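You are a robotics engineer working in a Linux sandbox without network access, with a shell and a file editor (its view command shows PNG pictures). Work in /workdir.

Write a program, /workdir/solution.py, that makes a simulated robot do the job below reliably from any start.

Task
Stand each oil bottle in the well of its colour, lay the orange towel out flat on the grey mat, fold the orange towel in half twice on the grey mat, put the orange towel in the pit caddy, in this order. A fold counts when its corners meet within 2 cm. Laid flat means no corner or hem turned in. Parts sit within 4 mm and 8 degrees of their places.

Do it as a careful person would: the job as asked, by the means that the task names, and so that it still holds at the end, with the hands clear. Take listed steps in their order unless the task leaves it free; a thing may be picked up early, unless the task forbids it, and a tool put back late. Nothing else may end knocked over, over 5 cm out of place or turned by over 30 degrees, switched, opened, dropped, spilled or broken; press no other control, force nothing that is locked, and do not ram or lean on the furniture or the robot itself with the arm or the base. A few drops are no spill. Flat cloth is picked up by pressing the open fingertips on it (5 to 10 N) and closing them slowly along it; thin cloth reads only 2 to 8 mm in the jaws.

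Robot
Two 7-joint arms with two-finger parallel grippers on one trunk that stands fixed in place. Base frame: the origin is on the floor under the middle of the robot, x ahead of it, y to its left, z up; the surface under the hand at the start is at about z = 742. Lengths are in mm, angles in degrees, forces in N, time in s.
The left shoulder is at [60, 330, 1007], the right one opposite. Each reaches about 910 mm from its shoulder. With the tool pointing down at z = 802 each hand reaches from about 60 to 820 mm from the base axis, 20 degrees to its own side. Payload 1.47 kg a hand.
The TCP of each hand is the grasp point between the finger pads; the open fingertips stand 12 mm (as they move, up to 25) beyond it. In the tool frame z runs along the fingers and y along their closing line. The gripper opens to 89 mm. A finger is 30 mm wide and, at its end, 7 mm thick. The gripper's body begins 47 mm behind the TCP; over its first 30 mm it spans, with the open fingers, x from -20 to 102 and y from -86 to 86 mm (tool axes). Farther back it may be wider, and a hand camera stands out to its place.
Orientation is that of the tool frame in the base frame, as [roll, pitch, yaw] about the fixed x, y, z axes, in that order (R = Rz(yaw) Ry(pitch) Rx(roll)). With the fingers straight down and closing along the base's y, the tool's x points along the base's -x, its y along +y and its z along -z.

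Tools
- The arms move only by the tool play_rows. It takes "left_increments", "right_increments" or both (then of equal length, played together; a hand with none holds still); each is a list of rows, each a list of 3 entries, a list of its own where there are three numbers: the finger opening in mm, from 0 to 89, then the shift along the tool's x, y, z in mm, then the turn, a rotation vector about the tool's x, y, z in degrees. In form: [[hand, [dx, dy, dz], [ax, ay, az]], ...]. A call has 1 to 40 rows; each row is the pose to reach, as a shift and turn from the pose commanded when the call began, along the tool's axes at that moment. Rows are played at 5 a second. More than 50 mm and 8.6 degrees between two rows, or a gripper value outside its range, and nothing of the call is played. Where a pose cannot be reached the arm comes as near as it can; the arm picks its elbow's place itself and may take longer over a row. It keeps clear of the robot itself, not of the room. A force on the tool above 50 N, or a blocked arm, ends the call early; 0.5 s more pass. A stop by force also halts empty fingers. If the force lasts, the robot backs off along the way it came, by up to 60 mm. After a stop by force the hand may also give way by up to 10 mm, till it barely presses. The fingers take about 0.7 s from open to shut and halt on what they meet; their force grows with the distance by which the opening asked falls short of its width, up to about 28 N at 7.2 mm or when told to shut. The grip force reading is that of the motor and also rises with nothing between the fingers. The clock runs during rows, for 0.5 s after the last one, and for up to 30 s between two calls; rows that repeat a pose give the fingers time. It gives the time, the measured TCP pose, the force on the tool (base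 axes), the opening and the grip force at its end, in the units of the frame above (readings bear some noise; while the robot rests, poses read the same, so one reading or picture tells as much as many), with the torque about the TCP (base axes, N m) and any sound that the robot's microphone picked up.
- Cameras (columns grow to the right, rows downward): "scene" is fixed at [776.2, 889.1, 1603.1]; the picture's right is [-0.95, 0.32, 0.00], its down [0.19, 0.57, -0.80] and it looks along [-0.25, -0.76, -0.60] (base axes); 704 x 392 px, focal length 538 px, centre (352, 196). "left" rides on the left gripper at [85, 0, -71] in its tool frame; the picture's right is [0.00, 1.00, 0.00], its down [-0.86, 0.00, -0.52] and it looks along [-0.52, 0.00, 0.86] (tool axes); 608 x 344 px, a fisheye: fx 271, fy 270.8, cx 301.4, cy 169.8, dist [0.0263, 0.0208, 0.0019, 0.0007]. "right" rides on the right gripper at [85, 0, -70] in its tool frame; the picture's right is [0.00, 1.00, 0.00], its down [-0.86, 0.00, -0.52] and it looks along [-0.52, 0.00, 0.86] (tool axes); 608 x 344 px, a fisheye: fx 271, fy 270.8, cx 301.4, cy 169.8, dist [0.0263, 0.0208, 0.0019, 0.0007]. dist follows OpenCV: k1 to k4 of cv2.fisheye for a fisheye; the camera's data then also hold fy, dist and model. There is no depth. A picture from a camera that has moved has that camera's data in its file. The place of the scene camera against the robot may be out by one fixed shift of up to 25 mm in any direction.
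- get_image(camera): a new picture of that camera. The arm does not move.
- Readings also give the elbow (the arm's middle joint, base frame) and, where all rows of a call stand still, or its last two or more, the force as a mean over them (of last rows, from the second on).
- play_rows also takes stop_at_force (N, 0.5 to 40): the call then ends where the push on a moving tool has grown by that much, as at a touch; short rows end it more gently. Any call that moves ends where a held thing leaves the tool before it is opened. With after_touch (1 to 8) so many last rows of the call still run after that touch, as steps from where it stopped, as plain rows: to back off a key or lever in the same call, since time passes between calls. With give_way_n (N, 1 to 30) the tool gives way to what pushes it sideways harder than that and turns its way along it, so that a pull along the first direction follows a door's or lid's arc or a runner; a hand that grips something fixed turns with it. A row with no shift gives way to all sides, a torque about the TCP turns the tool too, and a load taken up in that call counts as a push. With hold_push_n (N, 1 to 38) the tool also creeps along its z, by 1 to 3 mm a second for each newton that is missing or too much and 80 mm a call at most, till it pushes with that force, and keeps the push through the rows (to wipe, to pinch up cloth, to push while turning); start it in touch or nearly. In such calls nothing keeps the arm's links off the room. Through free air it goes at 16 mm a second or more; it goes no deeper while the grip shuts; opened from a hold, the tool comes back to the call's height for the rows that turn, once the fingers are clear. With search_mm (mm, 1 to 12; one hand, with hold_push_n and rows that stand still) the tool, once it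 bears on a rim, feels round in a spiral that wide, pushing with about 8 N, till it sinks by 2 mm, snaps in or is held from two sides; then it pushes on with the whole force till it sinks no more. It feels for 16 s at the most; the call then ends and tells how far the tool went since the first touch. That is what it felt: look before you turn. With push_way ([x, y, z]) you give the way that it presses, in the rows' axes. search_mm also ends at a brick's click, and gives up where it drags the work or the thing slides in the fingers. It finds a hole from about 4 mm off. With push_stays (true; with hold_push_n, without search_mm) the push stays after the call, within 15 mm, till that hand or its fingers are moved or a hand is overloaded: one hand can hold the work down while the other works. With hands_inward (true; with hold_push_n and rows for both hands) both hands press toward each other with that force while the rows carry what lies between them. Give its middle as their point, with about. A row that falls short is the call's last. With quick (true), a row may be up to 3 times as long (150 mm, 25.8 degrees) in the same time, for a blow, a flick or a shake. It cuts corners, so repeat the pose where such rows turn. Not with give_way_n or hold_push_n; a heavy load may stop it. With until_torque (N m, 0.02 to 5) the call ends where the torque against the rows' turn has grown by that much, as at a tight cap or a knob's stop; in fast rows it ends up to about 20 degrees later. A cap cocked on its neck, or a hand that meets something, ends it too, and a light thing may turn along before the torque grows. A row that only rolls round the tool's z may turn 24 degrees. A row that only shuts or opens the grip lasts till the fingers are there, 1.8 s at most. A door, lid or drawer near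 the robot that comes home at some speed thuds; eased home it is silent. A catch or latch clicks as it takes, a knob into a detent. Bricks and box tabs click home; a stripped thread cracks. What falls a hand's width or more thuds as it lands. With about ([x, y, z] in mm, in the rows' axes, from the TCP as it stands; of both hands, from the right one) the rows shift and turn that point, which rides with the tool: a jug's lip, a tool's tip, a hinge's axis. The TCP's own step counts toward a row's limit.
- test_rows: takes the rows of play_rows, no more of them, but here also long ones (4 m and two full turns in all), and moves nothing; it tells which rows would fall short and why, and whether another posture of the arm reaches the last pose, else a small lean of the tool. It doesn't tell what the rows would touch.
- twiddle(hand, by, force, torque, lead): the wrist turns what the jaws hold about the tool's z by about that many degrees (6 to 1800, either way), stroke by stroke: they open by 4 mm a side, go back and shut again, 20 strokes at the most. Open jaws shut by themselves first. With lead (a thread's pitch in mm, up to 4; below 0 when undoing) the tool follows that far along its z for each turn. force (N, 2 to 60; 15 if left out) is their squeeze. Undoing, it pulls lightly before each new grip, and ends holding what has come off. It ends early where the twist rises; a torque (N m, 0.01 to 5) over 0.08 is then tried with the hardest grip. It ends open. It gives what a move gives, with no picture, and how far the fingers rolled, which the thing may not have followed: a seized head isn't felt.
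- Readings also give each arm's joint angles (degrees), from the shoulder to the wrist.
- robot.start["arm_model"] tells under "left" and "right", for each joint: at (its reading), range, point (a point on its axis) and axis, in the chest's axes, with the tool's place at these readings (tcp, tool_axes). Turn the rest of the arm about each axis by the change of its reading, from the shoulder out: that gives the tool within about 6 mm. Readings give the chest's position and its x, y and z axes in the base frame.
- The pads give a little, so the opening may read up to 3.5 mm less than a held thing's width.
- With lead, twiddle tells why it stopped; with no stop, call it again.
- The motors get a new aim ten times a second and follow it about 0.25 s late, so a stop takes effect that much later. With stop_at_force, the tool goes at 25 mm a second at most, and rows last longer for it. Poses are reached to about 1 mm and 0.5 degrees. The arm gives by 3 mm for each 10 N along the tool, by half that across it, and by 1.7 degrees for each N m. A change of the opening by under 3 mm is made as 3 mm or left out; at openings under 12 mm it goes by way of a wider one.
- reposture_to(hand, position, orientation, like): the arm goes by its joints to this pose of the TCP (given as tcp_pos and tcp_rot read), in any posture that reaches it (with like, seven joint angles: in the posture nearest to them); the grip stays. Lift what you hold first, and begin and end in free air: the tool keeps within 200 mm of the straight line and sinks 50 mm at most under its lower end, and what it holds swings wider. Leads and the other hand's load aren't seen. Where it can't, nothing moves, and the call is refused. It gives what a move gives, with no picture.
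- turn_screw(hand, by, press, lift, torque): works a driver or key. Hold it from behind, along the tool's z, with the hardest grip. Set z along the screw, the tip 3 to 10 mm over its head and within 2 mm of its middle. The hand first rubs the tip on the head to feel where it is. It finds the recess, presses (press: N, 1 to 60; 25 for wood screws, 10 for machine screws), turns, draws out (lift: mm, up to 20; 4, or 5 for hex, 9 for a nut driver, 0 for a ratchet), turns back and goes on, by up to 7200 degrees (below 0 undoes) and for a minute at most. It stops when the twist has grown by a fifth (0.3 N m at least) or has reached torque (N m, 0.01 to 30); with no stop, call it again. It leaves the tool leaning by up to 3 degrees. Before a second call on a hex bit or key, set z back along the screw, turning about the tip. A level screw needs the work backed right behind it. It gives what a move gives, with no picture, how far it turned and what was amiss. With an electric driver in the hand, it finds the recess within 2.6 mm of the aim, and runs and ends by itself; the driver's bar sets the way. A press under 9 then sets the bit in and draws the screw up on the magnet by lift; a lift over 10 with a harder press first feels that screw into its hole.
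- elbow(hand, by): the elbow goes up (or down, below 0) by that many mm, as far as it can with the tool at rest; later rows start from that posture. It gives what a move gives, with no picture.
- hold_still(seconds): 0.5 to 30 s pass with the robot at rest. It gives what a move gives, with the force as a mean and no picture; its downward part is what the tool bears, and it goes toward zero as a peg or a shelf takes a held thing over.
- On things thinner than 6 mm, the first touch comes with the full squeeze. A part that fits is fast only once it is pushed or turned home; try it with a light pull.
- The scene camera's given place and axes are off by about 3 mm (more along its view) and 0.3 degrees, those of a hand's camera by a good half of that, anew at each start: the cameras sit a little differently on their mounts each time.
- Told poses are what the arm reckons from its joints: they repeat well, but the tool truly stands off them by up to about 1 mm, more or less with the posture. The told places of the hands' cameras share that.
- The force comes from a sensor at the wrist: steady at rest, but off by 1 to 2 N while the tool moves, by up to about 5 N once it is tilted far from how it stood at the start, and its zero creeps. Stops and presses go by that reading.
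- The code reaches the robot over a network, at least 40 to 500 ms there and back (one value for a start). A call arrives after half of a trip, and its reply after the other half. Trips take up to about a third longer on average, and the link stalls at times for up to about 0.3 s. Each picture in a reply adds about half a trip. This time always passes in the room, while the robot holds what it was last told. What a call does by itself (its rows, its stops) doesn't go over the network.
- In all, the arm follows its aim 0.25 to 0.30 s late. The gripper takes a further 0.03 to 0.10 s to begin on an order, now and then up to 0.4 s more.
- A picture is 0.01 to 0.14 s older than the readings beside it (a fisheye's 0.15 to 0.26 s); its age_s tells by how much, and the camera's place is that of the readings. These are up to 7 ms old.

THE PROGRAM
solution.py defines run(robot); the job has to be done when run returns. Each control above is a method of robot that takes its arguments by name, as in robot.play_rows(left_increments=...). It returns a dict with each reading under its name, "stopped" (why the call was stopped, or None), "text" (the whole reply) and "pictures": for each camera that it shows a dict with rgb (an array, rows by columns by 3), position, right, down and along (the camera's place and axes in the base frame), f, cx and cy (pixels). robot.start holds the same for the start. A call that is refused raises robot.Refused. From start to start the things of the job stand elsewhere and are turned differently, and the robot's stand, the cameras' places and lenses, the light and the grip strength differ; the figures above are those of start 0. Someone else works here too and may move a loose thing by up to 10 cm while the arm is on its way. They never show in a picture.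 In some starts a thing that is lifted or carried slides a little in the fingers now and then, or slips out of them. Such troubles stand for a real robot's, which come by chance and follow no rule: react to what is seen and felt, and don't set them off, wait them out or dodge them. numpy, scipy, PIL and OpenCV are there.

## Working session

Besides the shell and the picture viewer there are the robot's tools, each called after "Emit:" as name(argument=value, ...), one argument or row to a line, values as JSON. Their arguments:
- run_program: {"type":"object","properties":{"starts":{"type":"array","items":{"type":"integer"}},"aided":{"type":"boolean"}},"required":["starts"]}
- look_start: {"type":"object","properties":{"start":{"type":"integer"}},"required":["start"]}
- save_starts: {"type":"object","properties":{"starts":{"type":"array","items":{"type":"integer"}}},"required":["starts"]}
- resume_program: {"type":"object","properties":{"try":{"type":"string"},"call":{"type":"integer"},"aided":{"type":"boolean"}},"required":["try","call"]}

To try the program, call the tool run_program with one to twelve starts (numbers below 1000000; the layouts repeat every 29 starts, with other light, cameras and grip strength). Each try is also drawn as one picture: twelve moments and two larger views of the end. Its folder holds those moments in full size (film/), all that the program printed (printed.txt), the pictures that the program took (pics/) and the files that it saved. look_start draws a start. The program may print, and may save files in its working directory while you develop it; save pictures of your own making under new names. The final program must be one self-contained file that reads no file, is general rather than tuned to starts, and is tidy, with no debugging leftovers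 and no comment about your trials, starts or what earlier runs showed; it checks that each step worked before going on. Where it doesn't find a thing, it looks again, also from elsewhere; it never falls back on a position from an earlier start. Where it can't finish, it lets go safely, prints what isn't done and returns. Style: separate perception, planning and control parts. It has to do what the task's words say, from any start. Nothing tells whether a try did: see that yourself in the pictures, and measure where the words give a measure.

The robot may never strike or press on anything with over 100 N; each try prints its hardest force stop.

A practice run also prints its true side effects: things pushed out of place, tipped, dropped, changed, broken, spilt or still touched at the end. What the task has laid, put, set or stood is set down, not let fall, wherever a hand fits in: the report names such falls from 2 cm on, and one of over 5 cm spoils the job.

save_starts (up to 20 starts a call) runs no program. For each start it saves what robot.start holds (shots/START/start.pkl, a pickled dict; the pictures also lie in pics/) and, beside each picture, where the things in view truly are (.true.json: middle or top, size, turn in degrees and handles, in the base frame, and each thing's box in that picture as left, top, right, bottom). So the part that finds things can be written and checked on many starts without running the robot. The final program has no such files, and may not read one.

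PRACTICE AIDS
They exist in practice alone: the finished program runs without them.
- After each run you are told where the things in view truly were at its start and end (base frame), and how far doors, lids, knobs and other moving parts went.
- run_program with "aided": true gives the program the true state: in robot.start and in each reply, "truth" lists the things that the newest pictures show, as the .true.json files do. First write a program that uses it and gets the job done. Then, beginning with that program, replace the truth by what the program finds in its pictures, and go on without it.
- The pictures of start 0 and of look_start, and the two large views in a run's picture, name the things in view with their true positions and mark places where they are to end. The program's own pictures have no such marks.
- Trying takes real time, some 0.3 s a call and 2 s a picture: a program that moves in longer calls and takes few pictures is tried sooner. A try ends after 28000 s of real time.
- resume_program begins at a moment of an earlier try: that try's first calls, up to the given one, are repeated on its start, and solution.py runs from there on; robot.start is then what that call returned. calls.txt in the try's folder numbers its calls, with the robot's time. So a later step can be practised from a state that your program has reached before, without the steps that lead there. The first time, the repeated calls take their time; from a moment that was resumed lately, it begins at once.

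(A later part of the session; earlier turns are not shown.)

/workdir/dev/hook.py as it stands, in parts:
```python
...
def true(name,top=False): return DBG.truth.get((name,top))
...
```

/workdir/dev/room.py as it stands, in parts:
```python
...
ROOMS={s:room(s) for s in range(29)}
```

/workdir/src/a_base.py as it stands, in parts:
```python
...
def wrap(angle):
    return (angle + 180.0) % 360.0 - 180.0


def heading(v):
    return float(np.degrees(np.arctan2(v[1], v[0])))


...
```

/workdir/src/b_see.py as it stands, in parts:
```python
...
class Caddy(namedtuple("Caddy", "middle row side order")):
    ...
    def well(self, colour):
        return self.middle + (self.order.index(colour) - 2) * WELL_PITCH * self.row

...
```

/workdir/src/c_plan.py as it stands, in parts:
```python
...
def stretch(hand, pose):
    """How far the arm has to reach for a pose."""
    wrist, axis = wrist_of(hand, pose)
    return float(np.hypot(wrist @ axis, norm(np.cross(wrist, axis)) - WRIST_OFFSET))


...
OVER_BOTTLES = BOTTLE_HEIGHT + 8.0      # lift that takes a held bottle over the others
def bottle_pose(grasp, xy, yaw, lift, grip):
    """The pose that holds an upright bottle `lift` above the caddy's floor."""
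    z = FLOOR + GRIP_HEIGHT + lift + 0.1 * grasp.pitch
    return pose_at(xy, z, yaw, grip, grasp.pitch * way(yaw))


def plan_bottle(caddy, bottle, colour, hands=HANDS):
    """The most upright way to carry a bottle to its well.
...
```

```bash
cd /workdir; cat src/e_towel.py; cat dev/hook.py dev/x2.py dev/e56.py dev/e58.py dev/e60.py
```

```text
class Slipped(Exception):
    """The towel has left a hand."""


class Towel:
    """Spreads the towel on the mat, folds it twice and puts it in the caddy."""

    def __init__(self, arms, bottles):
        self.arms, self.bottles = arms, bottles
        self.mat = None
        self.cloth = None

    @property
    def room(self):
        return Room(self.bottles.caddy, self.mat)

    def find_mat(self):
        self.arms.move({"left": rest_pose("left")})
        for xy in ((560.0, -230.0), (560.0, -80.0), (480.0, -380.0)):
            self.mat = find_mat(self.arms.look("right", view_pose("right", xy, 470.0, 0.0)), xy)
            if self.mat:
                return
        raise GiveUp("the mat was not found")

    def view(self, xy, height, z, turn=0.0):
        hand, other = HANDS if self.mat.side(xy) > 170.0 else HANDS[::-1]
        yaw = heading(self.mat.out) + (turn if hand == "right" else -turn)
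        pose = view_pose(hand, xy + (0.0 if turn else 0.09 * height) * way(yaw), height, yaw)
        self.arms.travel({hand: pose, other: rest_pose(other)}, rest=2)
        return find_towel(self.arms.picture(hand), xy, z)

    def look(self, xy, height=480.0, z=TABLE + 4.0):
        """Finds the whole towel: near xy if it is there, else on the mat or beside it."""
        places = [xy] + [self.mat.place(*p) for p in ((200.0, 0.0), (100.0, 400.0), (150.0, 250.0))]
        for xy in places:
            cloth = self.view(xy, height, z)
            for more, turn in ((40.0, 0.0), (60.0, 90.0)):
                if cloth and not cloth.whole:
                    cloth = self.view(cloth.middle, height + more, z, turn)
            if cloth and cloth.whole:
                self.cloth = cloth
                return cloth
            height = 480.0
        raise GiveUp("the towel was not found")

    def held(self, hand):
        return self.arms.grip[hand] == 0.0 and self.arms.width(hand) > 1.5

    def pinch(self, pinches, force=7.0):
        """Presses the open fingertips on the cloth and shuts them. True if all hands hold it."""
        arms = self.arms
        poses = {hand: pinch.pose for hand, pinch in pinches.items()}
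        arms.travel({**{hand: rest_pose(hand) for hand in HANDS}, **approach(pinches)})
        arms.move({hand: shifted(pose, z=60.0) for hand, pose in poses.items()})
        for hand, pose in poses.items():
            arms.move({hand: shifted(pose, z=-12.0)}, step=5.0, stop_at_force=2.5)
        arms.move({hand: arms.pose(hand) for hand in poses}, least=5, hold_push_n=force)
        shut = {hand: pinch.shut(arms.pose(hand)) for hand, pinch in pinches.items()}
        for _ in range(4):
            if not arms.move(shut, least=9, hold_push_n=force):
                arms.grip.update({hand: arms.width(hand) for hand in shut})
            elif max(map(arms.width, shut)) > 25.0:
                force = max(force / 2, 3.0)
                shut = {hand: shifted(arms.pose(hand), z=1.0)._replace(grip=0.0) for hand in shut}
            else:
                break
        if all(self.held(hand) and arms.width(hand) < 30.0 for hand in pinches):
            return True
        self.let_go(list(pinches))
        return False

    def carry(self, legs, step=20.0):
        """Moves the towel leg by leg, and makes sure after each that it is still held."""
        for leg in legs:
            for _ in range(3):
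                arrived = self.arms.move(leg, step=step)
                if not all(self.held(hand) for hand in leg):
                    raise Slipped
                if arrived:
                    break

    def let_go(self, hands, opening=56.0):
        self.arms.set_grip(hands, opening, least=3)
        self.arms.move({hand: drawn_in(hand, shifted(self.arms.pose(hand), z=150.0)) for hand in hands}, step=25.0)

    def poses(self):
        return {hand: self.arms.pose(hand) for hand in HANDS}

    def hang(self, slant):
        """Lifts the towel to the mat's front and draws it taut; returns the pair of hands."""
        self.carry(plan_lift(self.mat, self.poses(), slant), step=30.0)
        pair, front = pair_of(self.poses(), slant), middle_of(self.poses())
        if pair.span < 395.0:
            self.arms.move(pair._replace(span=400.0).at(front, CARRY), step=3.0, stop_at_force=2.0)
        if not all(map(self.held, HANDS)):
            raise Slipped
        return pair._replace(span=max(pair_of(self.poses()).span - 6.0, pair.span), out=heading(self.mat.out))

    def trail(self, pair):
        """Lays the hanging towel away from the robot, so that its free end comes to lie near."""
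        legs = plan_trail(self.room, pair)
        self.carry(legs)
        self.let_go(HANDS)
        return (middle_of(legs[0]) + 2 * middle_of(legs[-1])) / 3

    def draw(self):
        """Lays down whatever one hand still holds, drawn out long."""
        holding = sorted(filter(self.held, HANDS), key=self.arms.width)[:1]
        free = [hand for hand in HANDS if hand not in holding]
        self.arms.set_grip(free, 56.0, least=3)
        self.arms.move({hand: drawn_in(hand, shifted(self.arms.pose(hand), z=60.0)) for hand in free})
        self.arms.travel({hand: rest_pose(hand) for hand in free})
        for hand in holding:
            with suppress(Slipped):
                self.carry(plan_draw(self.mat, hand, self.arms.pose(hand)), step=25.0)
            self.let_go([hand])
        return self.mat.place(110.0, 20.0)

    def lay(self, pair, length, width):
        """Lays the towel that hangs by a hem flat, toward the robot."""
        legs, middle = plan_lay(self.room, pair, length, width)
        self.carry(legs[:1], step=30.0)
        self.arms.wait(1.0)
        self.carry(legs[1:])
        self.smooth_out(pair, legs[-1])
        return middle

    def smooth_out(self, pair, poses):
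        """Opens the hands on the hem that they have laid, each toward its own corner."""
        wider = pair._replace(span=pair.span + 36.0).at(middle_of(poses), fingertip(poses["left"])[2])
        self.arms.move({hand: pose._replace(grip=44.0) for hand, pose in wider.items()}, least=6)
        self.let_go(HANDS, 44.0)

    def put_down(self, hem, lengthwise, beyond):
        """Lifts what both hands have pinched and lays it down in the way that suits the hold."""
        pair = self.hang(0.0 if hem else TRAIL_SLANT)
        print('H' if hem else '', round(pair.span), end='')
        if pair.span < 140.0:
            return self.draw(), pair
        if hem and pair.span < 240.0:
            return self.lay(pair, TOWEL_LENGTH, TOWEL_WIDTH), pair
        if beyond and (215.0 if lengthwise else WIDE_HOLD) < pair.span < DIAGONAL_HOLD:
            print('W',end='')
            return self.lay(pair._replace(slant=10.0), TOWEL_WIDTH, TOWEL_LENGTH), pair
        return self.trail(pair), pair

    def spread(self, xy):
        inset, last, best, stale, hem = 18.0, None, 0.0, 0, None
        for turn in range(ROUNDS):
            cloth = self.look(xy)
            print(f'; [{DBG.n}] {cloth.spread:.2f}', end=' ')
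            if cloth.is_flat() and lies_ready(self.room, cloth):
                print('FLAT'); return True
            best, stale = (cloth.spread, 0) if cloth.spread > best + 0.05 else (best, stale + 1)
            hem = None if hem and cloth.spread < 0.8 else plan_hem(self.room, cloth)
            pinches = hem or stale < 5 and plan_tips(self.room, cloth, inset, last and last._replace(stale=stale))
            if not pinches:
                pinches, best = plan_tip(self.room, cloth, inset), 0.0
            oc = np.array(true('orange towel')['own_corners'])[:, :2]
            for h, p in pinches.items():
                d = np.linalg.norm(oc - p.pose.pos[:2], axis=1); print(d.argmin() if d.min() < 50 else 'x', end='h' if norm(p.slide) else '')
            dbg('PINCH', {h: (r1(p.pose.pos), round(p.pose.yaw), r1(p.pose.lean)) for h, p in pinches.items()})
            if not self.pinch(pinches):
                print(' missed', end='')
                xy, inset = cloth.middle, min(inset + 8.0, 42.0)
                continue
            inset = 18.0
            try:
                if len(pinches) == 1:
                    xy, last = self.draw(), None
                    continue
                left, right = (fingertip(pose)[:2] for pose in self.poses().values())
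                xy, pair = self.put_down(hem, cloth.lengthwise(left, right) > 0.7,
                                         left_of(right - left) @ (cloth.middle - left) > 0.0)
                last = Hold(np.array([fingertip(pose)[:2] for pose in self.poses().values()]), pair.span, 0)
            except Slipped:
                print('SLIP', end='')
                xy, last = self.draw(), None
        print(f'{self.look(xy).spread:.2f}', self.cloth.is_flat())

    def fold_across(self):
        """Lifts the towel by the middles of its long hems and lays it down doubled."""
        pinches = plan_halving(self.room, self.cloth)
        if not self.pinch(pinches):
            raise Slipped
        up, down = plan_doubling(self.room, self.poses())
        self.carry(up)
        self.arms.wait(1.0)
        self.carry(down, step=15.0)
        self.let_go(HANDS, 30.0)
        return middle_of(down[-1]) + TOWEL_LENGTH / 4 * self.mat.out

    def release(self, hand, aside, opening):
        """Opens the outer finger only, so that the edge which it held can fall flat, and lifts the hand."""
        self.arms.move({hand: shifted(self.arms.pose(hand), (opening / 2 - 6.0) * aside)._replace(grip=opening)},
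                       least=6, rest=2)

    def fold_along(self):
        """Turns the right edge of the doubled towel over onto the left one."""
        box = self.cloth.box(self.mat.out)
        near, far = self.cloth.corners(box)[1:3]
        out = unit(far - near)
        pinch, legs = plan_turnover(far + MARGIN * left_of(out), out)
        if not self.pinch({"right": pinch}, 12.0):
            raise Slipped
        print('w%.1f' % self.arms.width('right'), end=' ')
        self.carry(legs, step=12.0)
        self.release("right", left_of(out), 50.0)
        self.arms.shift(["right"], 10.0 * left_of(out), 40.0, step=12.0)
        self.arms.shift(["right"], z=100.0)
        return box.place(0.0, box.width / 4)

    def stow(self):
        """Takes the packet by its four corners and lays it in the tray."""
        corner, out = self.cloth.stack(self.mat.out)
        pinch = corner_pinch(self.room, corner, out)
        turn = wrap(pinch.pose.yaw - heading(pinch.slide))
        if not self.pinch({"left": pinch}, 12.0):
            raise Slipped
        print('w%.1f' % self.arms.width('left'), end=' ')
        self.carry(plan_raising(corner, out, turn), step=15.0)
        caddy = self.bottles.caddy
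        self.carry(plan_lowering(caddy, turn)[:1], step=20.0)
        self.arms.wait(1.0)
        self.arms.picture("left")
        self.carry(plan_lowering(caddy, turn)[1:], step=12.0)
        self.release("left", way(heading(caddy.inward) + 45.0), 38.0)
        self.arms.shift(["left"], z=50.0, step=12.0)
        self.arms.move({"left": drawn_in("left", shifted(self.arms.pose("left"), z=100.0))})


# ---- development hook (not part of the final program)
import pickle as _pk
class DBG: n=0; truth={}; log=open('log.txt','w')
def dbg(*a): print(*a,file=DBG.log,flush=True)
def true(name,top=False): return DBG.truth.get((name,top))
def r1(v): return np.round(np.asarray(v,float),1).tolist()
class _Robot:
    def __init__(s,r):
        s._r=r; s.start=r.start; s.Refused=r.Refused
        DBG.truth.update({(t['name'],'top' in t):t for t in r.start.get('truth') or []})
    def get_image(s,**k):
        x=s._r.get_image(**k); s.t=x.get('truth') or []
        DBG.truth.update({(t['name'],'top' in t):t for t in s.t}); return x
    def __getattr__(s,n):
        f=getattr(s._r,n)
        def g(**k):
            x=f(**k); hs=[h for h in HANDS if h+'_increments' in k or k.get('hand')==h]
            o={a:b for a,b in k.items() if 'increments' not in a and a not in('position','orientation','like','hand')}
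            dbg(f"   . {x['time']} {n[:4]}",*[f"{h[0]}{len(k.get(h+'_increments',[]))} {r1(x[h+'_tcp_pos'])} F{x[h+'_force']} w{x[h+'_gripper_width']}/{x[h+'_grasp_force']} q{np.round(x[h+'_joint angles']).astype(int).tolist()} e{np.int32(x[h+'_elbow']).tolist()}" for h in hs],o or '',(x['stopped'] or '').replace('the commanded pose','')[:150],('|'+x['text'][-400:] if 'search_mm' in k else ''),*[l for l in x['text'].splitlines() if 'sound' in l or 'thud' in l or 'short' in l])
            return x
        return g
_pic=Arms.picture
def _picture(self,hand):
    p=_pic(self,hand); DBG.n+=1
    _pk.dump({'pic':p,'truth':self.robot.t,'tool':tuple(self.pose(hand)),'hand':hand,'width':self.width(hand)},open(f'v_{DBG.n:02d}_{hand}.pkl','wb'))
    t=[t for t in self.robot.t if t['name']=='orange towel']
    dbg(f'pic {DBG.n} {hand}',*([np.int32(t[0]['own_corners']).tolist(),t[0]['lies_open']] if t else []))
    return p
Arms.picture=_picture
_play=Arms.play
def _p(self,rows,**o):
    ok=_play(self,rows,**o)
    for h,q in rows[-1].items():
        e=self.pose(h).pos-q.pos; a=np.degrees((self.turn(h).inv()*rotation(q)).magnitude())
        if ok and not o and (norm(e)>8 or a>3): dbg('   !! off',h,r1(e),round(a,1),'stretch',round(stretch(h,q)),'roll',round(roll(h,q)))
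    return ok
Arms.play=_p
_run=run
def run(robot): _run(_Robot(robot))
ROUNDS=20; BIAS=0.; SKEW=0.; TURNOVER=238.; INSET=np.array([6.,8.])
def cs(): return np.array(true('orange towel')['own_corners'],float)
def iv(v): return '(%s)'%','.join('%d'%round(x) for x in v)
def size(T,out=None):
    box=T.cloth.box(T.mat.out if out is None else out); return f'[{DBG.n}] {box.depth:.0f}x{box.width:.0f}'
def setup(robot,caddy,mat):
    """caddy=(x,y,yaw) as reported"""
    A=Arms(robot); B=Bottles(A); T=Towel(A,B); T.mat=Mat(np.array(mat,float),way(0.))
    inward=way(caddy[2]+90.); row=-left_of(inward)
    B.caddy=Caddy(np.array(caddy[:2])-WELLS_TO_MIDDLE*inward,row,1,('green','yellow','red','blue','purple'))
    return A,B,T
def stack(ids,out=way(0.)):
    c=cs()[ids]; e=(c[:,:2]-c[0,:2])@np.array([out,left_of(out)]).T; dbg('IDS',DBG.n,ids)
    return ' '.join(n+iv(v) for n,v in zip('BCD',e[1:]))+f" max {max(norm((a-b)[:2]) for a,b in combinations(c,2)):.0f}"
def nudge(A,hand,xy,move,force,yaw=None,grip=0.):
    pose=within_reach(hand,pose_at(xy,TABLE,bearing(hand,xy) if yaw is None else yaw,grip))
    A.travel({**{h:rest_pose(h) for h in HANDS},hand:shifted(pose,z=60.)})
    A.move({hand:shifted(pose,z=25.)})
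    A.move({hand:shifted(pose,z=-5.)},step=3.,stop_at_force=1.5)
    if force: A.move({hand:A.pose(hand)},least=5,hold_push_n=force)
    A.shift([hand],move,step=2.,rest=2,**({'hold_push_n':force} if force else {}))
    A.shift([hand],z=40.,step=10.)
def order():
    c=cs(); o=sorted(range(4),key=lambda i:c[i,0]); a,d=sorted(o[:2],key=lambda i:-c[i,1]); b,cc=sorted(o[2:],key=lambda i:-c[i,1]); return [a,b,cc,d]
def turnover(corner,out,end,tilt=12.,scoop=8.,span=238.,back=103.,bite=40.,low=26.):
    over=left_of(out); start=corner-back*out
    pinch=edge_pinch(start,over,bite,tilt,scoop,-90.); r=span/2-bite+4; t=tilt+scoop
    arc=((-0.85*r,0.55*r,0.1),(-0.5*r,0.95*r,0.3),(0.,1.1*r+8,0.55),(0.55*r,0.95*r+14,0.8),(0.92*r,0.6*r+14,1.),(r+3,low+16,1.),(r,low,1.))
    return pinch,[{'right':by_fingertip(pose_at(start+(span/2+a)*over,TABLE+z,pinch.pose.yaw,0.,(t+s*(-end-t))*over))} for a,z,s in arc]
ROUNDS=20; BIAS=1.; SKEW=-2.1; TURNOVER=238.; INSET=np.array([6.,8.]); REPEAT=2
def cs(): return np.array(true('orange towel')['own_corners'],float)
def iv(v): return '(%s)'%','.join('%d'%round(x) for x in v)
def size(T,out=None):
    box=T.cloth.box(T.mat.out if out is None else out); return f'[{DBG.n}] {box.depth:.0f}x{box.width:.0f}'
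def run(robot):
    A=Arms(robot)
    A.unwind('right',rest_pose('right')); A.unwind('left',rest_pose('left'))
    B=Bottles(A); B.stand_all(); print()
    T=Towel(A,B); T.find_mat(); xy=T.mat.place(100.,400.)
    import io,contextlib
    for k in range(REPEAT):
        buf=io.StringIO()
        with contextlib.redirect_stdout(buf): ok=T.spread(xy)
        dbg('SPREAD',buf.getvalue()); print('n%d'%buf.getvalue().count('['),end=' ')
        if not ok: print('not flat'); return
        c=cs(); o=sorted(range(4),key=lambda i:c[i,0]); a,d=sorted(o[:2],key=lambda i:-c[i,1]); b,cc=sorted(o[2:],key=lambda i:-c[i,1]); ids=[a,b,cc,d]
        def stack(out):
            c=cs()[ids]; e=(c[:,:2]-c[0,:2])@np.array([out,left_of(out)]).T; dbg('IDS',DBG.n,ids)
            return ' '.join(n+iv(v) for n,v in zip('BCD',e[1:]))+f" max {max(norm((a-b)[:2]) for a,b in combinations(c,2)):.0f}"
        try:
            T.look(T.fold_across(),330.,TABLE+6); c=cs()[ids][:,:2]; dbg('IDS',DBG.n,ids)
            print(size(T),'BA',iv(c[1]-c[0]),'CD',iv(c[2]-c[3]),end=' ')
            xy=T.fold_along(); B.survey(); T.look(xy,260.,TABLE+12); print(size(T),stack(T.mat.out),end=' | ')
            if T.cloth.box(T.mat.out).width>170: xy=T.cloth.middle; print(); continue
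            T.stow(); cad=B.caddy
            T.cloth=find_towel(A.look('left',view_pose('left',cad.tray,280.)),cad.tray,TABLE+14)
            print(size(T,cad.inward),stack(cad.inward),'A at',iv(np.array([cad.inward,left_of(cad.inward)])@(cs()[a,:2]-cad.tray)),'z',iv(cs()[ids,2]-742))
            if k==REPEAT-1: break
            p=min((pinch_at('left',cad.tray+[50,20]@np.array([cad.inward,left_of(cad.inward)]),heading(cad.inward)+t,36.) for t in (0,90,180,270)),key=lambda p:abs(roll('left',p.pose)))
            T.pinch({'left':p},4.); A.move({'left':within_reach('left',pose_at(cad.tray,1200.,p.pose.yaw,0.))},step=25.)
            xy=T.draw()
        except Slipped: print('slip'); xy=T.draw()
def order():
    c=cs(); o=sorted(range(4),key=lambda i:c[i,0]); a,d=sorted(o[:2],key=lambda i:-c[i,1]); b,cc=sorted(o[2:],key=lambda i:-c[i,1]); return [a,b,cc,d]
def laying(T,pair,side,leans):
    out=T.mat.out; legs=[]
    for depth,z,share in ((200.,198.,1.),(160.,153.,1.),(100.,98.,.7),(20.,25.,.2),(0.,8.,0.)):
        legs.append({h:within_reach(h,pose_at(T.mat.place(FRONT+15.+depth,side+s*pair.span/2),TABLE+z,heading(out)+pair.yaws[h],0.,share*leans[h]*out)) for h,s in zip(HANDS,(1,-1))})
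    return legs
def run(robot):
    A,B,T=setup(robot,(631,3,-166),(465,-255))
    T.look(np.array([440.,-300.])); ids=order()
    T.pinch(plan_halving(T.room,T.cloth)); pair=pair_of(T.poses()); side=packet_side(T.room)
    print(pair)
    T.carry([pair.at(middle_of(T.poses()),TABLE+208.)])
    for l,r in ((0,0),(55,0),(55,55),(0,55),(30,-20),(55,0),(0,0)):
        legs=laying(T,pair,side,{'left':l,'right':r})
        T.carry(legs[:1]); A.wait(1.); T.carry(legs[1:],step=15.)
        A.picture('left'); c=cs()[ids,:2]; print((l,r),'BA',iv(c[1]-c[0]),'CD',iv(c[2]-c[3]))
        if (l,r)==(0,0) and DBG.n>4: break
        T.carry([pair._replace(out=0.).at(T.mat.place(FRONT+150,side),TABLE+z) for z in (140.,215.)])
    T.let_go(HANDS,30.); T.look(T.mat.place(150,side),330.,TABLE+6); c=cs()[ids,:2]; print('free BA',iv(c[1]-c[0]),'CD',iv(c[2]-c[3]))
def order2():
    c=cs(); o=sorted(range(4),key=lambda i:-c[i,1]); a,b=sorted(o[:2],key=lambda i:c[i,2]); d,cc=sorted(o[2:],key=lambda i:c[i,2]); return [a,b,cc,d]
def turnover(corner,out,end,tilt=12.,span=238.,back=95.,opening=44.,low=26.):
    over=left_of(out); start=corner-back*out
    pinch=edge_pinch(start,over,opening,tilt,-90.); r=span/2-2*norm(pinch.slide)
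    arc=((-0.85*r,0.55*r,0.1),(-0.5*r,0.95*r,0.3),(0.,1.1*r+8,0.55),(0.55*r,0.95*r+14,0.8),(0.92*r,0.6*r+14,1.),(r+3,low+16,1.),(r,low,1.))
    return pinch,[{'right':by_fingertip(pose_at(start+(span/2+a)*over,TABLE+z,pinch.pose.yaw,0.,(tilt+s*(-end-tilt))*over))} for a,z,s in arc]
def run(robot):
    A,B,T=setup(robot,(574,103,174),(515,-155))
    T.cloth=find_towel(A.picture('right'),T.mat.place(150,0),TABLE+6); ids=order2()
    box=T.cloth.box(T.mat.out); near,far=T.cloth.corners(box)[1:3]; out=unit(far-near)
    pinch,legs=turnover(far+MARGIN*left_of(out),out,50.)
    T.pinch({'right':pinch},12.)
    cam=pose_at(box.middle+[260,150],TABLE+150,-150.,OPEN,60*way(-150)); cam=pose_at(box.middle+[-40,420],TABLE+170,-90.,OPEN,80*way(-90))
    A.move({'left':cam})
    def snap():
        A.wait(0.5); A.picture('left'); c=cs()[ids]; print(iv(fingertip(A.pose('right'))-[*c[0,:2],742]),'C',iv(c[2]-[*c[0,:2],742]),'D',iv(c[3]-[*c[0,:2],742]))
    for i,leg in enumerate(legs):
        T.carry([leg],step=12.)
        if i>=2: snap()
    p=A.pose('right'); R=rotation(p); axis=R.apply([0,0,1.]); up=R.apply([0,1.,0]); up*=np.sign(up[2])
    A.move({'right':p._replace(pos=p.pos+9*up,grip=28.)},least=5); snap()
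    p=A.pose('right'); A.move({'right':p._replace(pos=p.pos+[0,45,12])},step=8.); snap()
    A.shift(['right'],(0,20),60.); snap()
    T.look(box.place(0,60),260.,TABLE+12); print(size(T),stack(ids))
```

```bash
cd /workdir; ls runs | tail -30; for d in runs/056*; do echo $d; cat $d/printed.txt | tail -n +2; done; cat runs/058*/printed.txt runs/057*/printed.txt runs/060*/printed.txt runs/061*/printed.txt; cat dev/e61.py dev/pk.py dev/raw.py
```

```text
046_start11
047_start14
048_start11
049_start11
050_start11
051_start14
052_start14
053_start11
054_start1
055_start11
055_start12
055_start14
055_start16
055_start2
055_start5
056_start1
056_start11
056_start12
056_start14
056_start16
056_start22
056_start4
056_start7
056_start8
056_start9
057_start1
058_start1
059_start4
060_start4
061_start4
runs/056_start1
n4 [25] 196x263 BA (11,2) CD (12,0) w10.8 [27] 195x144 B(11,2) C(6,21) D(-10,1) max 26 | w7.2 [29] 191x147 B(19,75) C(12,97) D(-2,78) max 98 A at (90,-24) z (7,9,16,19)
n10 [41] 197x265 BA (10,7) CD (18,6) w12.0 [43] 195x138 B(10,7) C(13,7) D(1,-8) max 19 | w8.4 [45] 190x147 B(16,9) C(20,11) D(9,1) max 23 A at (92,63) z (7,12,22,28)
runs/056_start11
n4 [26] 190x273 BA (-17,20) CD (11,18) w9.9 [28] 190x136 B(-17,20) C(2,10) D(-3,6) max 26 | w8.8 [30] 197x145 B(-11,26) C(1,17) D(0,16) max 28 A at (110,51) z (21,12,16,33)
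n5 [38] 184x275 BA (13,18) CD (35,20) w7.2 [40] 201x146 B(12,20) C(43,-8) D(-85,-59) max 138 | w7.7 [42] 191x177 B(-17,12) C(17,-9) D(-151,-134) max 209 A at (93,76) z (5,17,44,6)
runs/056_start12
  dbg('   rim F',r1(f),'M',m.round(3),'contact',r1(np.array(across)@(np.array([-m[1],m[0]])*1000/f[2])))
solution.py:1343: RuntimeWarning: invalid value encountered in matmul
  dbg('   rim F',r1(f),'M',m.round(3),'contact',r1(np.array(across)@(np.array([-m[1],m[0]])*1000/f[2])))
rim b in (0, 0) -1.0; r in (0, 0) -2.0; y in (0, 0) 1.4; g in (0, 0) -2.1; 
n4 [27] 196x263 BA (8,2) CD (11,1) w10.7 [29] 198x142 B(9,2) C(-3,26) D(-5,10) max 27 | w8.9 [31] 193x139 B(2,4) C(-4,23) D(-10,19) max 23 A at (105,50) z (11,38,18,41)
n4 [37] 193x285 BA (-19,30) CD (12,26) w8.9 [39] 205x153 B(-20,30) C(-45,-28) D(7,-8) max 63 | w10.0 [41] 190x148 B(-5,20) C(-27,-23) D(18,2) max 51 A at (108,53) z (28,7,21,53)
runs/056_start14
n3 [28] 197x264 BA (7,4) CD (9,5) w12.4 [30] 196x142 B(7,4) C(2,17) D(-4,0) max 18 | w9.2 [32] 193x146 B(8,7) C(15,19) D(11,2) max 24 A at (89,56) z (5,9,12,23)
n4 [40] 196x272 BA (-25,17) CD (11,20) w8.8 [42] 195x139 B(-25,19) C(-9,12) D(-16,11) max 31 | w9.7 [44] 201x143 B(-18,23) C(2,17) D(4,22) max 29 A at (97,55) z (5,9,7,18)
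runs/056_start16
n6 [28] 195x271 BA (-23,18) CD (13,16) w8.5 [30] 192x139 B(-23,17) C(-13,17) D(-18,12) max 29 | w8.7 [32] 193x143 B(-14,23) C(-12,24) D(-17,21) max 27 A at (109,59) z (35,30,38,48)
n4 [38] 193x270 BA (-17,14) CD (12,14) w8.1 [40] 186x139 B(-17,15) C(-55,4) D(-12,1) max 55 | w12.0 [42] 183x146 B(-13,25) C(-24,27) D(0,17) max 36 A at (112,55) z (6,7,16,41)
runs/056_start22
n9 [31] 193x265 BA (-3,6) CD (10,6) w11.6 [33] 197x142 B(-3,7) C(2,19) D(1,4) max 19 | w8.4 [35] 192x144 B(1,11) C(7,24) D(6,11) max 25 A at (99,50) z (6,11,16,28)
n14 [54] 194x276 BA (-7,18) CD (12,15) w8.8 [56] 194x143 B(-7,17) C(7,-1) D(2,-5) max 24 | w9.2 [58] 194x139 B(-10,21) C(11,7) D(9,7) max 25 A at (99,54) z (9,5,24,30)
runs/056_start4
n5 [26] 195x271 BA (-6,12) CD (16,12) w8.8 [28] 196x139 B(-6,12) C(6,10) D(-4,0) max 14 | w8.4 [30] 202x143 B(-5,15) C(11,19) D(5,11) max 22 A at (91,55) z (7,10,20,28)
n12 [45] 195x270 BA (2,12) CD (9,12) w8.8 [47] 193x142 B(2,12) C(12,11) D(12,-4) max 19 | w8.0 [49] 195x140 B(3,14) C(17,18) D(20,8) max 25 A at (81,53) z (7,11,16,29)
runs/056_start7
n14 [36] 196x263 BA (12,2) CD (17,1) w12.6 [38] 193x140 B(12,3) C(1,16) D(-13,-4) max 26 | w10.0 [40] 189x231 B(22,167) C(15,181) D(4,168) max 181 A at (91,-107) z (45,7,7,23)
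n8 [49] 194x274 BA (3,18) CD (14,17) w9.6 [51] 195x142 B(3,18) C(16,-3) D(6,-2) max 25 | w8.1 [53] 191x186 B(-5,155) C(12,135) D(9,139) max 155 A at (99,-80) z (20,7,10,24)
runs/056_start8
n8 [29] 195x263 BA (10,3) CD (8,3) w12.5 [31] 196x137 B(10,3) C(2,11) D(-2,-6) max 17 | w8.3 [33] 191x143 B(7,9) C(0,21) D(-2,5) max 21 A at (100,53) z (8,21,20,34)
n11 [47] 194x270 BA (-23,15) CD (15,16) w10.4 [49] 190x142 B(-22,16) C(-15,16) D(-20,8) max 27 | w10.4 [51] 192x144 B(-15,21) C(-6,23) D(-6,16) max 25 A at (108,53) z (26,13,21,39)
runs/056_start9
n5 [28] 193x263 BA (-4,8) CD (16,7) w7.6 [30] 190x153 B(-4,8) C(-4,24) D(-105,-124) max 179 | w6.4 [32] 194x203 B(1,17) C(1,29) D(-102,-124) max 184 A at (99,34) z (12,13,5,5)
n7 [42] 196x275 BA (-24,21) CD (15,21) w11.6 [44] 197x141 B(-25,22) C(0,10) D(-3,4) max 33 | w8.8 [46] 198x143 B(-21,23) C(7,13) D(7,12) max 31 A at (104,53) z (5,10,8,24)
Pair(yaws={'left': -89.74177700868846, 'right': -90.24099160813259}, span=208.06607926117795, out=2.4415152086360763, slant=0.0)
(0, 0) BA (9,-2) CD (12,-2)
(55, 0) BA (3,6) CD (12,6)
(55, 55) BA (7,2) CD (9,2)
(0, 55) BA (8,0) CD (14,0)
(30, -20) BA (5,6) CD (11,7)
(55, 0) BA (4,8) CD (10,9)
(0, 0) BA (5,6) CD (8,7)
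free BA (4,6) CD (8,6)
[2] 196x264 [[443.0, -93.0], [454.0, -91.0], [455.0, -348.0], [443.0, -348.0]]
2.0 (-25, -30) (0, 10) [4] 197x266 A(-1,10) B(-1,10) C(7,9) D(7,8)
4.0 (-25, -30) (0, -10) [6] 197x263 A(1,-4) B(1,-5) C(0,0) D(0,0)
2.0 (-25, -60) (-8, 0) [8] 196x264 A(-3,1) B(-3,2) C(0,0) D(0,1)
2.0 (-60, -130) (-8, 8) [10] 196x265 A(-5,6) B(-5,5) C(-1,12) D(-1,10)
5.0 (-60, -130) (-8, 8) [12] 197x264 A(-8,9) B(-8,9) C(-3,10) D(-3,10)
(-72,-132,99) C (-12,-159,114) D (-13,-74,103)
(-72,-87,92) C (-3,-97,102) D (-15,-29,78)
(-72,-56,64) C (-2,-61,75) D (-7,-9,41)
(-71,-47,42) C (-3,-52,58) D (-1,-6,24)
(-71,-49,26) C (-7,-52,50) D (0,-6,20)
(-72,-54,32) C (-3,-55,51) D (1,-7,20)
(-73,-10,44) C (-4,-16,23) D (3,-7,19)
(-73,10,104) C (-4,-16,23) D (3,-7,19)
[10] 193x145 B(-6,12) C(-4,-16) D(3,-7) max 28
0.01 12.0 40.0 w 7.6
20.0 12.0 40.0 w 7.2
15.0 25.0 40.0 w 7.6
20.0 16.0 30.0 w 55.6
Traceback (most recent call last):
  File "solution.py", line 1711, in run
    def run(robot): _run(_Robot(robot))
                    ~~~~^^^^^^^^^^^^^^^
  File "solution.py", line 1668, in run
    T.carry(legs[:2],step=12.); A.wait(.5); A.picture('right')
    ~~~~~~~^^^^^^^^^^^^^^^^^^^
  File "solution.py", line 1480, in carry
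    raise Slipped
<run_path>.Slipped
def run(robot):
    A,B,T=setup(robot,(574,103,174),(515,-155)); ids=[1,2,3,0]
    for scoop,tilt,bite in ((0.01,12.,40.),(20.,12.,40.),(15.,25.,40.),(20.,16.,30.)):
        T.look(T.mat.place(150,0),330.,TABLE+6)
        box=T.cloth.box(T.mat.out); near,far=T.cloth.corners(box)[1:3]; out=unit(far-near)
        pinch,legs=turnover(far+MARGIN*left_of(out),out,50.,tilt,scoop,bite=bite)
        T.pinch({'right':pinch},12.); print(scoop,tilt,bite,'w',A.width('right')); A.picture('right')
        T.carry(legs[:2],step=12.); A.wait(.5); A.picture('right')
        T.carry([legs[0],{'right':shifted(pinch.shut(pinch.pose),-30*left_of(out),8.)}],step=12.)
        T.release('right',-left_of(out),60.); A.shift(['right'],z=80.)
import sys,glob; sys.path.insert(0,'/workdir/dev')
from show import *
# pk.py COLS RUN start:n,n ...
ims=[]
for a in sys.argv[3:]:
    s,ns=a.split(':')
    for n in ns.split(','):
        ims.append(show(glob.glob(f'/workdir/runs/{sys.argv[2]}_start{s}/v_{int(n):02d}_*')[0],half=(125,105),step=0.8))
mont(ims,int(sys.argv[1]),'/workdir/pics/m.png',1)
import sys,glob,pickle; sys.path.insert(0,'/workdir/dev')
from show import *
# raw.py COLS RUN_start a b [x0 x1 y0 y1]
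box=list(map(int,sys.argv[5:9])) or [0,608,0,344]
ims=[]
for n in range(int(sys.argv[3]),int(sys.argv[4])+1):
    f=glob.glob(f'/workdir/runs/{sys.argv[2]}/v_{n:02d}_*')
    if f:
        im=pickle.load(open(f[0],'rb'))['pic']['rgb'][box[2]:box[3],box[0]:box[1],::-1].copy(); cv2.putText(im,str(n),(3,14),0,0.5,(0,255,255),1); ims.append(im)
mont(ims,int(sys.argv[1]),'/workdir/pics/m.png',1)
```

```bash
cd /workdir; cat dev/chk_p.py dev/data.py dev/room.py dev/show.py dev/dry.py; python dev/chk_p.py | head -40; python - <<'E'
import json
t=json.load(open('shots/18/pics/000_scene.true.json')) if __import__('os').path.exists('shots/18/pics/000_scene.true.json') else None
for x in t if isinstance(t,list) else t.get('things',t): print(x)
E
```

```text
import sys; sys.path.insert(0,'/workdir/dev')
from room import *
for s,room in ROOMS.items():
    m=room.mat; side=packet_side(room); far=FRONT+PACKET[0]
    pinch,legs=plan_turnover(m.place(far,side-128),m.out); corner=m.place(far,side+138); cp=corner_pinch(room,corner,m.out); turn=wrap(cp.pose.yaw-heading(cp.slide))
    low=plan_lowering(room.caddy,turn); up=plan_raising(corner,m.out,turn); base=14*way(heading(room.caddy.inward)-135)
    print(s,'side',side,'awk %.1f %.1f %.1f'%(awkwardness(room,'right',pinch.pose),awkwardness(room,'right',legs[-1]['right']),awkwardness(room,'left',cp.pose)),'gap %.0f'%gap_to_room(room.caddy,'left',cp.pose),'roll',round(roll('left',cp.pose)),round(roll('left',low[0]['left'])),round(roll('left',low[-1]['left'])),'extra lean',[round(norm(l['left'].lean-base)) for l in low[::3]+low[-1:]],'strain',round(max(strain('left',l['left']) for l in low+up)),'across',clear_side(room,25,257,372),clear_side(room,45,372,257))
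import json,glob,pickle,numpy as np,cv2
def load_png(f):
    j=json.load(open(f[:-4]+'.json')); j['rgb']=cv2.imread(f)[...,::-1].copy(); return j
def things(truth): return {(t['name'],'top' in t):t for t in truth}
def starts():
    for s in range(29):
        d=pickle.load(open(f'/workdir/shots/{s}/start.pkl','rb')); T={}
        for f in glob.glob(f'/workdir/shots/{s}/pics/*.true.json'):
            j=json.load(open(f)); T.update(things(j if isinstance(j,list) else j.get('things',j)))
        yield s,d['pictures'],T
import sys,glob,json,pickle,os; sys.path.insert(0,'/workdir')
os.chdir("/tmp")
from solution import *
def room(s):
    T={}
    for f in glob.glob(f'/workdir/shots/{s%29}/pics/*.true.json'):
        j=json.load(open(f))
        for t in (j if isinstance(j,list) else j.get('things',j.get('truth',[]))): T[t['name'],'top' in t]=t
    c=np.array(T['pit caddy',False]['centre'][:2],float); tr=np.array(T['pit caddy',True]['top'][:2],float)
    a=T['pit caddy',False]; ang=a['yaw']
    inw=max((way(ang+90*k) for k in range(4)),key=lambda v:v@(tr-c))
    return Room(Caddy(c-115*inw,-left_of(inw),1,tuple(HUES)),Mat(np.array(T['grey mat',True]['top'][:2],float),way(0)))
ROOMS={s:room(s) for s in range(29)}
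import sys,glob,pickle,os; sys.path.insert(0,'/workdir'); os.chdir('/tmp')
from solution import *
from mont import mont
def show(f,half=(230,230),step=1.3,label=None,pinch=None):
    d=pickle.load(open(f,'rb')); p=d['pic']; t=[t for t in d['truth'] if t['name']=='orange towel']
    c=find_towel(p,p['position'][:2]); mid=c.middle if c else p['position'][:2]
    plan=Plan(p,mid,half,746,step)
    im=np.clip(plan.rgb[...,::-1]*255*0.85/np.percentile(plan.value,97)*(0.5+0.5*plan.seen[...,None]),0,255).astype(np.uint8)[::-1,::-1].copy()
    def px(q): k=(np.asarray(q)[:2]-plan.origin)/plan.step; return (int(im.shape[1]-1-k[1]),int(im.shape[0]-1-k[0]))
    txt=label or f.split('runs/')[1].replace('start','').replace('/v_',' ')[:-9]
    if c:
        for q in c.outline[::2]: cv2.circle(im,px(q),0,(0,255,0),-1)
        for k in c.tips(): cv2.putText(im,f'{k.angle:.0f}',px(k.xy-18*k.inward+[-5,10]),0,0.4,(0,255,0),1,cv2.LINE_AA)
        b=c.box([1,0]); txt+=f' {c.spread:.2f} {b.depth:.0f}x{b.width:.0f}'+('' if c.whole else ' CUT')
    if t:
        txt+=f" o{t[0]['lies_open']}"
        for i,q in enumerate(t[0]['own_corners']):
            q=np.array(q); z=q[2]; q=p['position']+(q-p['position'])*(746-p['position'][2])/(q[2]-p['position'][2])
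            cv2.circle(im,px(q),2,(255,0,0),-1); cv2.putText(im,f'{i}'+(f':{z-742:.0f}' if z>748 else ''),px(q),0,0.45,(255,255,0),1,cv2.LINE_AA)
    for h,(q,yaw,lean) in (pinch or {}).items():
        q=np.array(q[:2]); cv2.line(im,px(q-25*way(yaw+90)),px(q+25*way(yaw+90)),(0,0,0) if h=='left' else (255,0,0),2)
    cv2.putText(im,txt,(3,14),0,0.45,(0,255,255),1,cv2.LINE_AA); return im
if __name__=='__main__':
    mont([show('/workdir/'+f) for f in sys.argv[2:]],int(sys.argv[1]),'/workdir/pics/m.png',1)
import sys,re,time; sys.path.insert(0,'/workdir/dev')
from show import *
from room import room
ims=[]
for a in sys.argv[2:]:
    s,ns=a.split(':'); R=room(int(s))
    for n in ns.split(','):
        f=glob.glob(f'/workdir/runs/{sys.argv[1]}_start{s}/v_{int(n):02d}_*')[0]; p=pickle.load(open(f,'rb'))['pic']
        c=find_towel(p,p['position'][:2]); t=time.time()
        hem=plan_hem(R,c); pl=hem or plan_tips(R,c,18.) or plan_tip(R,c,18.)
        ims.append(show(f,step=1.6,label=f"{s}:{n} {'FLAT' if c.is_flat() else ''} {'HEM' if hem else ''} {time.time()-t:.1f}s "+' '.join(f"{norm(q.pose.lean):.0f}{'h' if norm(q.slide) else ''}" for q in pl.values()),pinch={h:(q.pose.pos,q.pose.yaw,0) for h,q in pl.items()}))
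mont(ims,7,'/workdir/pics/m.png',1)
0 side 40.0 awk 0.5 0.9 0.6 gap 25 roll -1 -15 -26 extra lean [18, 6, 15, 18] strain 0 across 14.0 56.5
1 side 40.0 awk 0.5 0.9 0.6 gap 30 roll 2 -90 -88 extra lean [18, 6, 24, 27] strain 0 across 14.0 -58.5
2 side -55.0 awk 0.5 0.9 0.6 gap 18 roll 5 -132 -121 extra lean [0, 0, 0, 0] strain 0 across -51.0 -48.5
3 side 35.0 awk 0.5 0.9 0.6 gap 27 roll 2 -12 -24 extra lean [12, 0, 9, 9] strain 0 across 14.0 61.5
4 side -75.0 awk 0.5 0.9 0.6 gap 19 roll 0 -122 -112 extra lean [0, 0, 0, 0] strain 0 across -51.0 -38.5
5 side 40.0 awk 0.5 0.9 0.6 gap 38 roll -2 -22 -34 extra lean [0, 0, 0, 0] strain 0 across 14.0 71.5
6 side -50.0 awk 0.5 0.9 0.6 gap 23 roll -6 -12 -24 extra lean [12, 0, 6, 9] strain 0 across -46.0 -28.5
7 side -65.0 awk 0.5 0.9 0.6 gap 19 roll 8 -87 -85 extra lean [0, 0, 0, 6] strain 0 across -51.0 -23.5
8 side 40.0 awk 0.5 0.9 0.6 gap 32 roll -1 -30 -39 extra lean [24, 12, 27, 33] strain 0 across 14.0 66.5
9 side 30.0 awk 0.5 0.9 0.6 gap 27 roll -15 -31 -40 extra lean [15, 3, 18, 21] strain 0 across 14.0 56.5
10 side -40.0 awk 0.5 0.9 0.6 gap 18 roll 1 -113 -105 extra lean [0, 0, 0, 3] strain 0 across -51.0 6.5
11 side 40.0 awk 0.5 0.9 0.6 gap 30 roll -11 -28 -36 extra lean [24, 12, 27, 30] strain 0 across 14.0 66.5
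12 side 10.0 awk 0.5 0.9 0.6 gap 17 roll 4 -58 -62 extra lean [24, 12, 30, 36] strain 0 across -6.0 -63.5
13 side -45.0 awk 0.5 0.9 0.6 gap 19 roll -5 -111 -105 extra lean [18, 3, 21, 24] strain 0 across -51.0 1.5
14 side -80.0 awk 0.5 0.9 0.6 gap 28 roll -7 68 59 extra lean [0, 0, 0, 0] strain 0 across -51.0 -53.5
15 side -60.0 awk 0.5 0.9 0.6 gap 25 roll -4 -13 -25 extra lean [6, 0, 3, 3] strain 0 across -51.0 -48.5
16 side 40.0 awk 0.5 0.9 0.6 gap 31 roll -12 -60 -63 extra lean [24, 15, 33, 39] strain 0 across 14.0 21.5
17 side 35.0 awk 0.5 0.9 0.6 gap 25 roll -12 -30 -39 extra lean [21, 9, 21, 27] strain 0 across 14.0 61.5
18 side 5.0 awk 0.5 0.9 0.6 gap 18 roll 1 144 155 extra lean [9, 0, 0, 0] strain 0 across -6.0 16.5
19 side -65.0 awk 0.5 0.9 0.6 gap 19 roll 11 -93 -90 extra lean [6, 0, 9, 15] strain 0 across -51.0 -18.5
20 side 40.0 awk 0.5 0.9 0.6 gap 38 roll -10 -33 -43 extra lean [0, 0, 0, 0] strain 0 across 14.0 71.5
21 side -40.0 awk 0.5 0.9 0.6 gap 18 roll -9 139 149 extra lean [9, 0, 0, 0] strain 0 across -51.0 -23.5
22 side 20.0 awk 0.5 0.9 0.6 gap 25 roll -10 -34 -43 extra lean [18, 3, 18, 21] strain 0 across 4.0 41.5
23 side 40.0 awk 0.5 0.9 0.6 gap 48 roll -10 -125 -116 extra lean [12, 0, 12, 15] strain 0 across 14.0 16.5
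24 side 40.0 awk 0.5 0.9 0.6 gap 26 roll 2 -112 -105 extra lean [12, 0, 15, 18] strain 0 across 14.0 6.5
25 side 30.0 awk 0.5 0.9 0.6 gap 29 roll -4 -17 -28 extra lean [21, 9, 18, 21] strain 0 across 14.0 56.5
26 side -60.0 awk 0.5 0.9 0.6 gap 24 roll 2 52 41 extra lean [15, 0, 0, 0] strain 0 across -51.0 -43.5
27 side 40.0 awk 0.5 0.9 0.6 gap 31 roll 2 -21 -31 extra lean [15, 3, 15, 18] strain 0 across 14.0 61.5
28 side 40.0 awk 0.5 0.9 0.6 gap 20 roll -1 -30 -40 extra lean [9, 0, 6, 9] strain 0 across 14.0 56.5
{'name': 'pit caddy', 'centre': [645.0, 30.0, 761.0], 'size': [184.0, 274.0, 40.0], 'yaw': 76.0, 'tilt': 1, 'foot_top_z': [740.0, 782.0], 'box': [367, 158, 469, 249]}
{'name': 'green capped oil', 'centre': [709.0, 72.0, 792.0], 'size': [26.0, 26.0, 95.0], 'yaw': 76.0, 'tilt': 1, 'foot_top_z': [745.0, 840.0], 'box': [434, 188, 447, 210]}
{'name': 'yellow capped oil', 'centre': [682.0, -37.0, 793.0], 'size': [26.0, 26.0, 95.0], 'yaw': 76.0, 'tilt': 1, 'foot_top_z': [746.0, 841.0], 'box': [406, 204, 418, 226]}
{'name': 'red capped oil', 'centre': [653.0, 57.0, 792.0], 'size': [26.0, 26.0, 95.0], 'yaw': 76.0, 'tilt': 1, 'foot_top_z': [745.0, 840.0], 'box': [418, 180, 429, 203]}
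{'name': 'blue capped oil', 'centre': [695.0, 18.0, 793.0], 'size': [26.0, 26.0, 95.0], 'yaw': 76.0, 'tilt': 1, 'foot_top_z': [745.0, 840.0], 'box': [421, 195, 433, 218]}
{'name': 'purple capped oil', 'centre': [640.0, 2.0, 793.0], 'size': [26.0, 26.0, 95.0], 'yaw': 76.0, 'tilt': 1, 'foot_top_z': [745.0, 840.0], 'box': [404, 188, 415, 210]}
{'name': 'orange towel', 'centre': [337.0, 67.0, 762.0], 'corners': [[255.0, 139.0, 743.0], [330.0, -55.0, 744.0], [397.0, -41.0, 744.0], [384.0, 154.0, 772.0]], 'top_z': 817.0, 'own_corners': [[342.0, 25.0, 743.0], [422.0, 111.0, 755.0], [384.0, 154.0, 772.0], [397.0, -41.0, 744.0]], 'lies_open': 0.26, 'box': [327, 126, 380, 174]}
{'name': 'grey mat', 'top': [515.0, -255.0, 741.0], 'size': [474.0, 494.0], 'yaw': 90.0}
{'name': 'pit caddy', 'top': [625.0, 34.0, 745.0], 'size': [176.0, 226.0], 'yaw': -104.0}
{'name': 'red tape gun', 'centre': [674.0, 302.0, 769.0], 'size': [307.0, 125.0, 58.0], 'yaw': 10.0, 'tilt': 0, 'foot_top_z': [740.0, 798.0], 'handles': [[585.0, 269.0, 769.0]], 'box': [427, 139, 513, 193]}
```

View /workdir/start0/pics/000_scene.png

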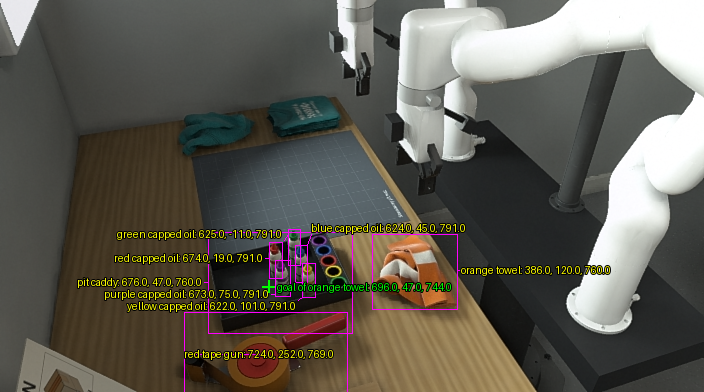

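```bash
cd /workdir; cat > dev/chk_g.py <<'E'
import sys; sys.path.insert(0,'/workdir/dev')
from room import *
for s,room in ROOMS.items():
    c=room.caddy; out=[]
    for col in c.order:
        b=c.tray-50*c.inward
        g=plan_bottle(c,b,col,['left'])
        need=max(stretch('left',bottle_pose(g,xy,y,OVER_BOTTLES,0)) for xy,y in ((b,g.pick_yaw),(c.well(col),g.place_yaw)))
        low=stretch('left',bottle_pose(g,c.well(col),g.place_yaw,0,0))
        out.append(f"p{g.pitch:2d} k{wrap(2*(g.place_yaw-heading(c.row)))/2:3.0f} {need:.0f}/{low:.0f}")
    print(s,np.int32(c.middle),'in %4.0f'%heading(c.inward),' | '.join(out))
E
python dev/chk_g.py
```

```text
0 [561  44] in    1 p 0 k  0 595/470 | p 0 k  0 595/486 | p 0 k  0 595/503 | p 0 k  0 595/522 | p 0 k  0 595/542
1 [603 115] in  -76 p 0 k  0 587/569 | p 0 k  0 582/540 | p 0 k  0 582/510 | p 0 k  0 582/482 | p 0 k  0 582/455
2 [619 173] in -112 p 0 k  0 595/577 | p 0 k  0 561/542 | p 0 k  0 527/507 | p 0 k  0 524/472 | p 0 k  0 524/437
3 [524  46] in    3 p 0 k  0 561/434 | p 0 k  0 561/451 | p 0 k  0 561/470 | p 0 k  0 561/491 | p 0 k  0 561/513
4 [590 228] in  -98 p 0 k  0 556/537 | p 0 k  0 522/502 | p 0 k  0 499/466 | p 0 k  0 499/431 | p 0 k  0 499/396
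5 [473 162] in    0 p 0 k  0 475/352 | p 0 k  0 475/361 | p 0 k  0 475/373 | p 0 k  0 475/388 | p 0 k  0 475/404
6 [567 152] in   15 p 0 k  0 556/429 | p 0 k  0 556/446 | p 0 k  0 556/465 | p 0 k  0 556/486 | p 0 k  0 556/508
7 [496 148] in  -76 p 0 k  0 480/458 | p 0 k  0 477/428 | p 0 k  0 477/400 | p 0 k  0 477/372 | p 0 k  0 477/345
8 [602  99] in  -10 p 0 k  0 616/504 | p 0 k  0 616/509 | p 0 k  0 616/516 | p 0 k  0 616/525 | p 0 k  0 616/536
9 [593 242] in    3 p 0 k  0 569/456 | p 0 k  0 569/461 | p 0 k  0 569/467 | p 0 k  0 569/476 | p 0 k  0 569/486
10 [577 214] in  -91 p 0 k  0 545/526 | p 0 k  0 512/491 | p 0 k  0 501/456 | p 0 k  0 501/422 | p 0 k  0 501/388
11 [627 155] in   -1 p 0 k  0 619/504 | p 0 k  0 619/511 | p 0 k  0 619/520 | p 0 k  0 619/531 | p 0 k  0 619/543
12 [567  43] in  -49 p 0 k  0 607/537 | p 0 k  0 607/522 | p 0 k  0 607/509 | p 0 k  0 607/498 | p 0 k  0 607/489
13 [670 213] in  -86 p 0 k  0 634/617 | p 0 k  0 600/583 | p 0 k  0 593/548 | p 0 k  0 593/514 | p 0 k  0 593/480
14 [664  74] in   99 p 0 k  0 561/524 | p 0 k  0 572/553 | p 0 k  0 601/583 | p 0 k  0 630/613 | p10 k  0 621/607
15 [511  87] in    5 p 0 k  0 532/404 | p 0 k  0 532/421 | p 0 k  0 532/439 | p 0 k  0 532/459 | p 0 k  0 532/481
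16 [638 205] in  -33 p 0 k  0 615/547 | p 0 k  0 615/532 | p 0 k  0 615/518 | p 0 k  0 615/507 | p 0 k  0 615/497
17 [609 196] in   -1 p 0 k  0 593/481 | p 0 k  0 593/485 | p 0 k  0 593/492 | p 0 k  0 593/501 | p 0 k  0 593/511
18 [756   2] in  166 p40 k 20 637/632 | p40 k 20 634/629 | p35 k 20 640/633 | p35 k 20 640/632 | p40 k 20 636/630
19 [534  94] in  -85 p 0 k  0 538/518 | p 0 k  0 526/487 | p 0 k  0 526/457 | p 0 k  0 526/427 | p 0 k  0 526/398
20 [473 262] in    0 p 0 k  0 453/341 | p 0 k  0 453/342 | p 0 k  0 453/346 | p 0 k  0 453/353 | p 0 k  0 453/363
21 [790  78] in  168 p45 k 20 637/634 | p45 k 20 638/634 | p45 k 20 640/636 | p45 k 20 644/640 | p45 k 20 650/646
22 [581 179] in   -8 p 0 k  0 572/464 | p 0 k  0 572/465 | p 0 k  0 572/469 | p 0 k  0 572/475 | p 0 k  0 572/484
23 [683 323] in  -89 p 0 k  0 638/621 | p 0 k  0 603/586 | p 0 k  0 577/550 | p 0 k  0 577/515 | p 0 k  0 577/480
24 [637 165] in  -92 p 0 k  0 613/595 | p 0 k  0 579/561 | p 0 k  0 571/526 | p 0 k  0 571/492 | p 0 k  0 571/458
25 [590  94] in    4 p 0 k  0 600/477 | p 0 k  0 600/491 | p 0 k  0 600/507 | p 0 k  0 600/524 | p 0 k  0 600/543
26 [629 -77] in   69 p 0 k  0 627/558 | p 0 k  0 627/592 | p 5 k  0 621/605 | p10 k  0 634/619 | p20 k  0 626/616
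27 [557  90] in   -2 p 0 k  0 576/454 | p 0 k  0 576/465 | p 0 k  0 576/479 | p 0 k  0 576/494 | p 0 k  0 576/511
28 [500 103] in  -14 p 0 k  0 525/411 | p 0 k  0 525/415 | p 0 k  0 525/422 | p 0 k  0 525/431 | p 0 k  0 525/443
```

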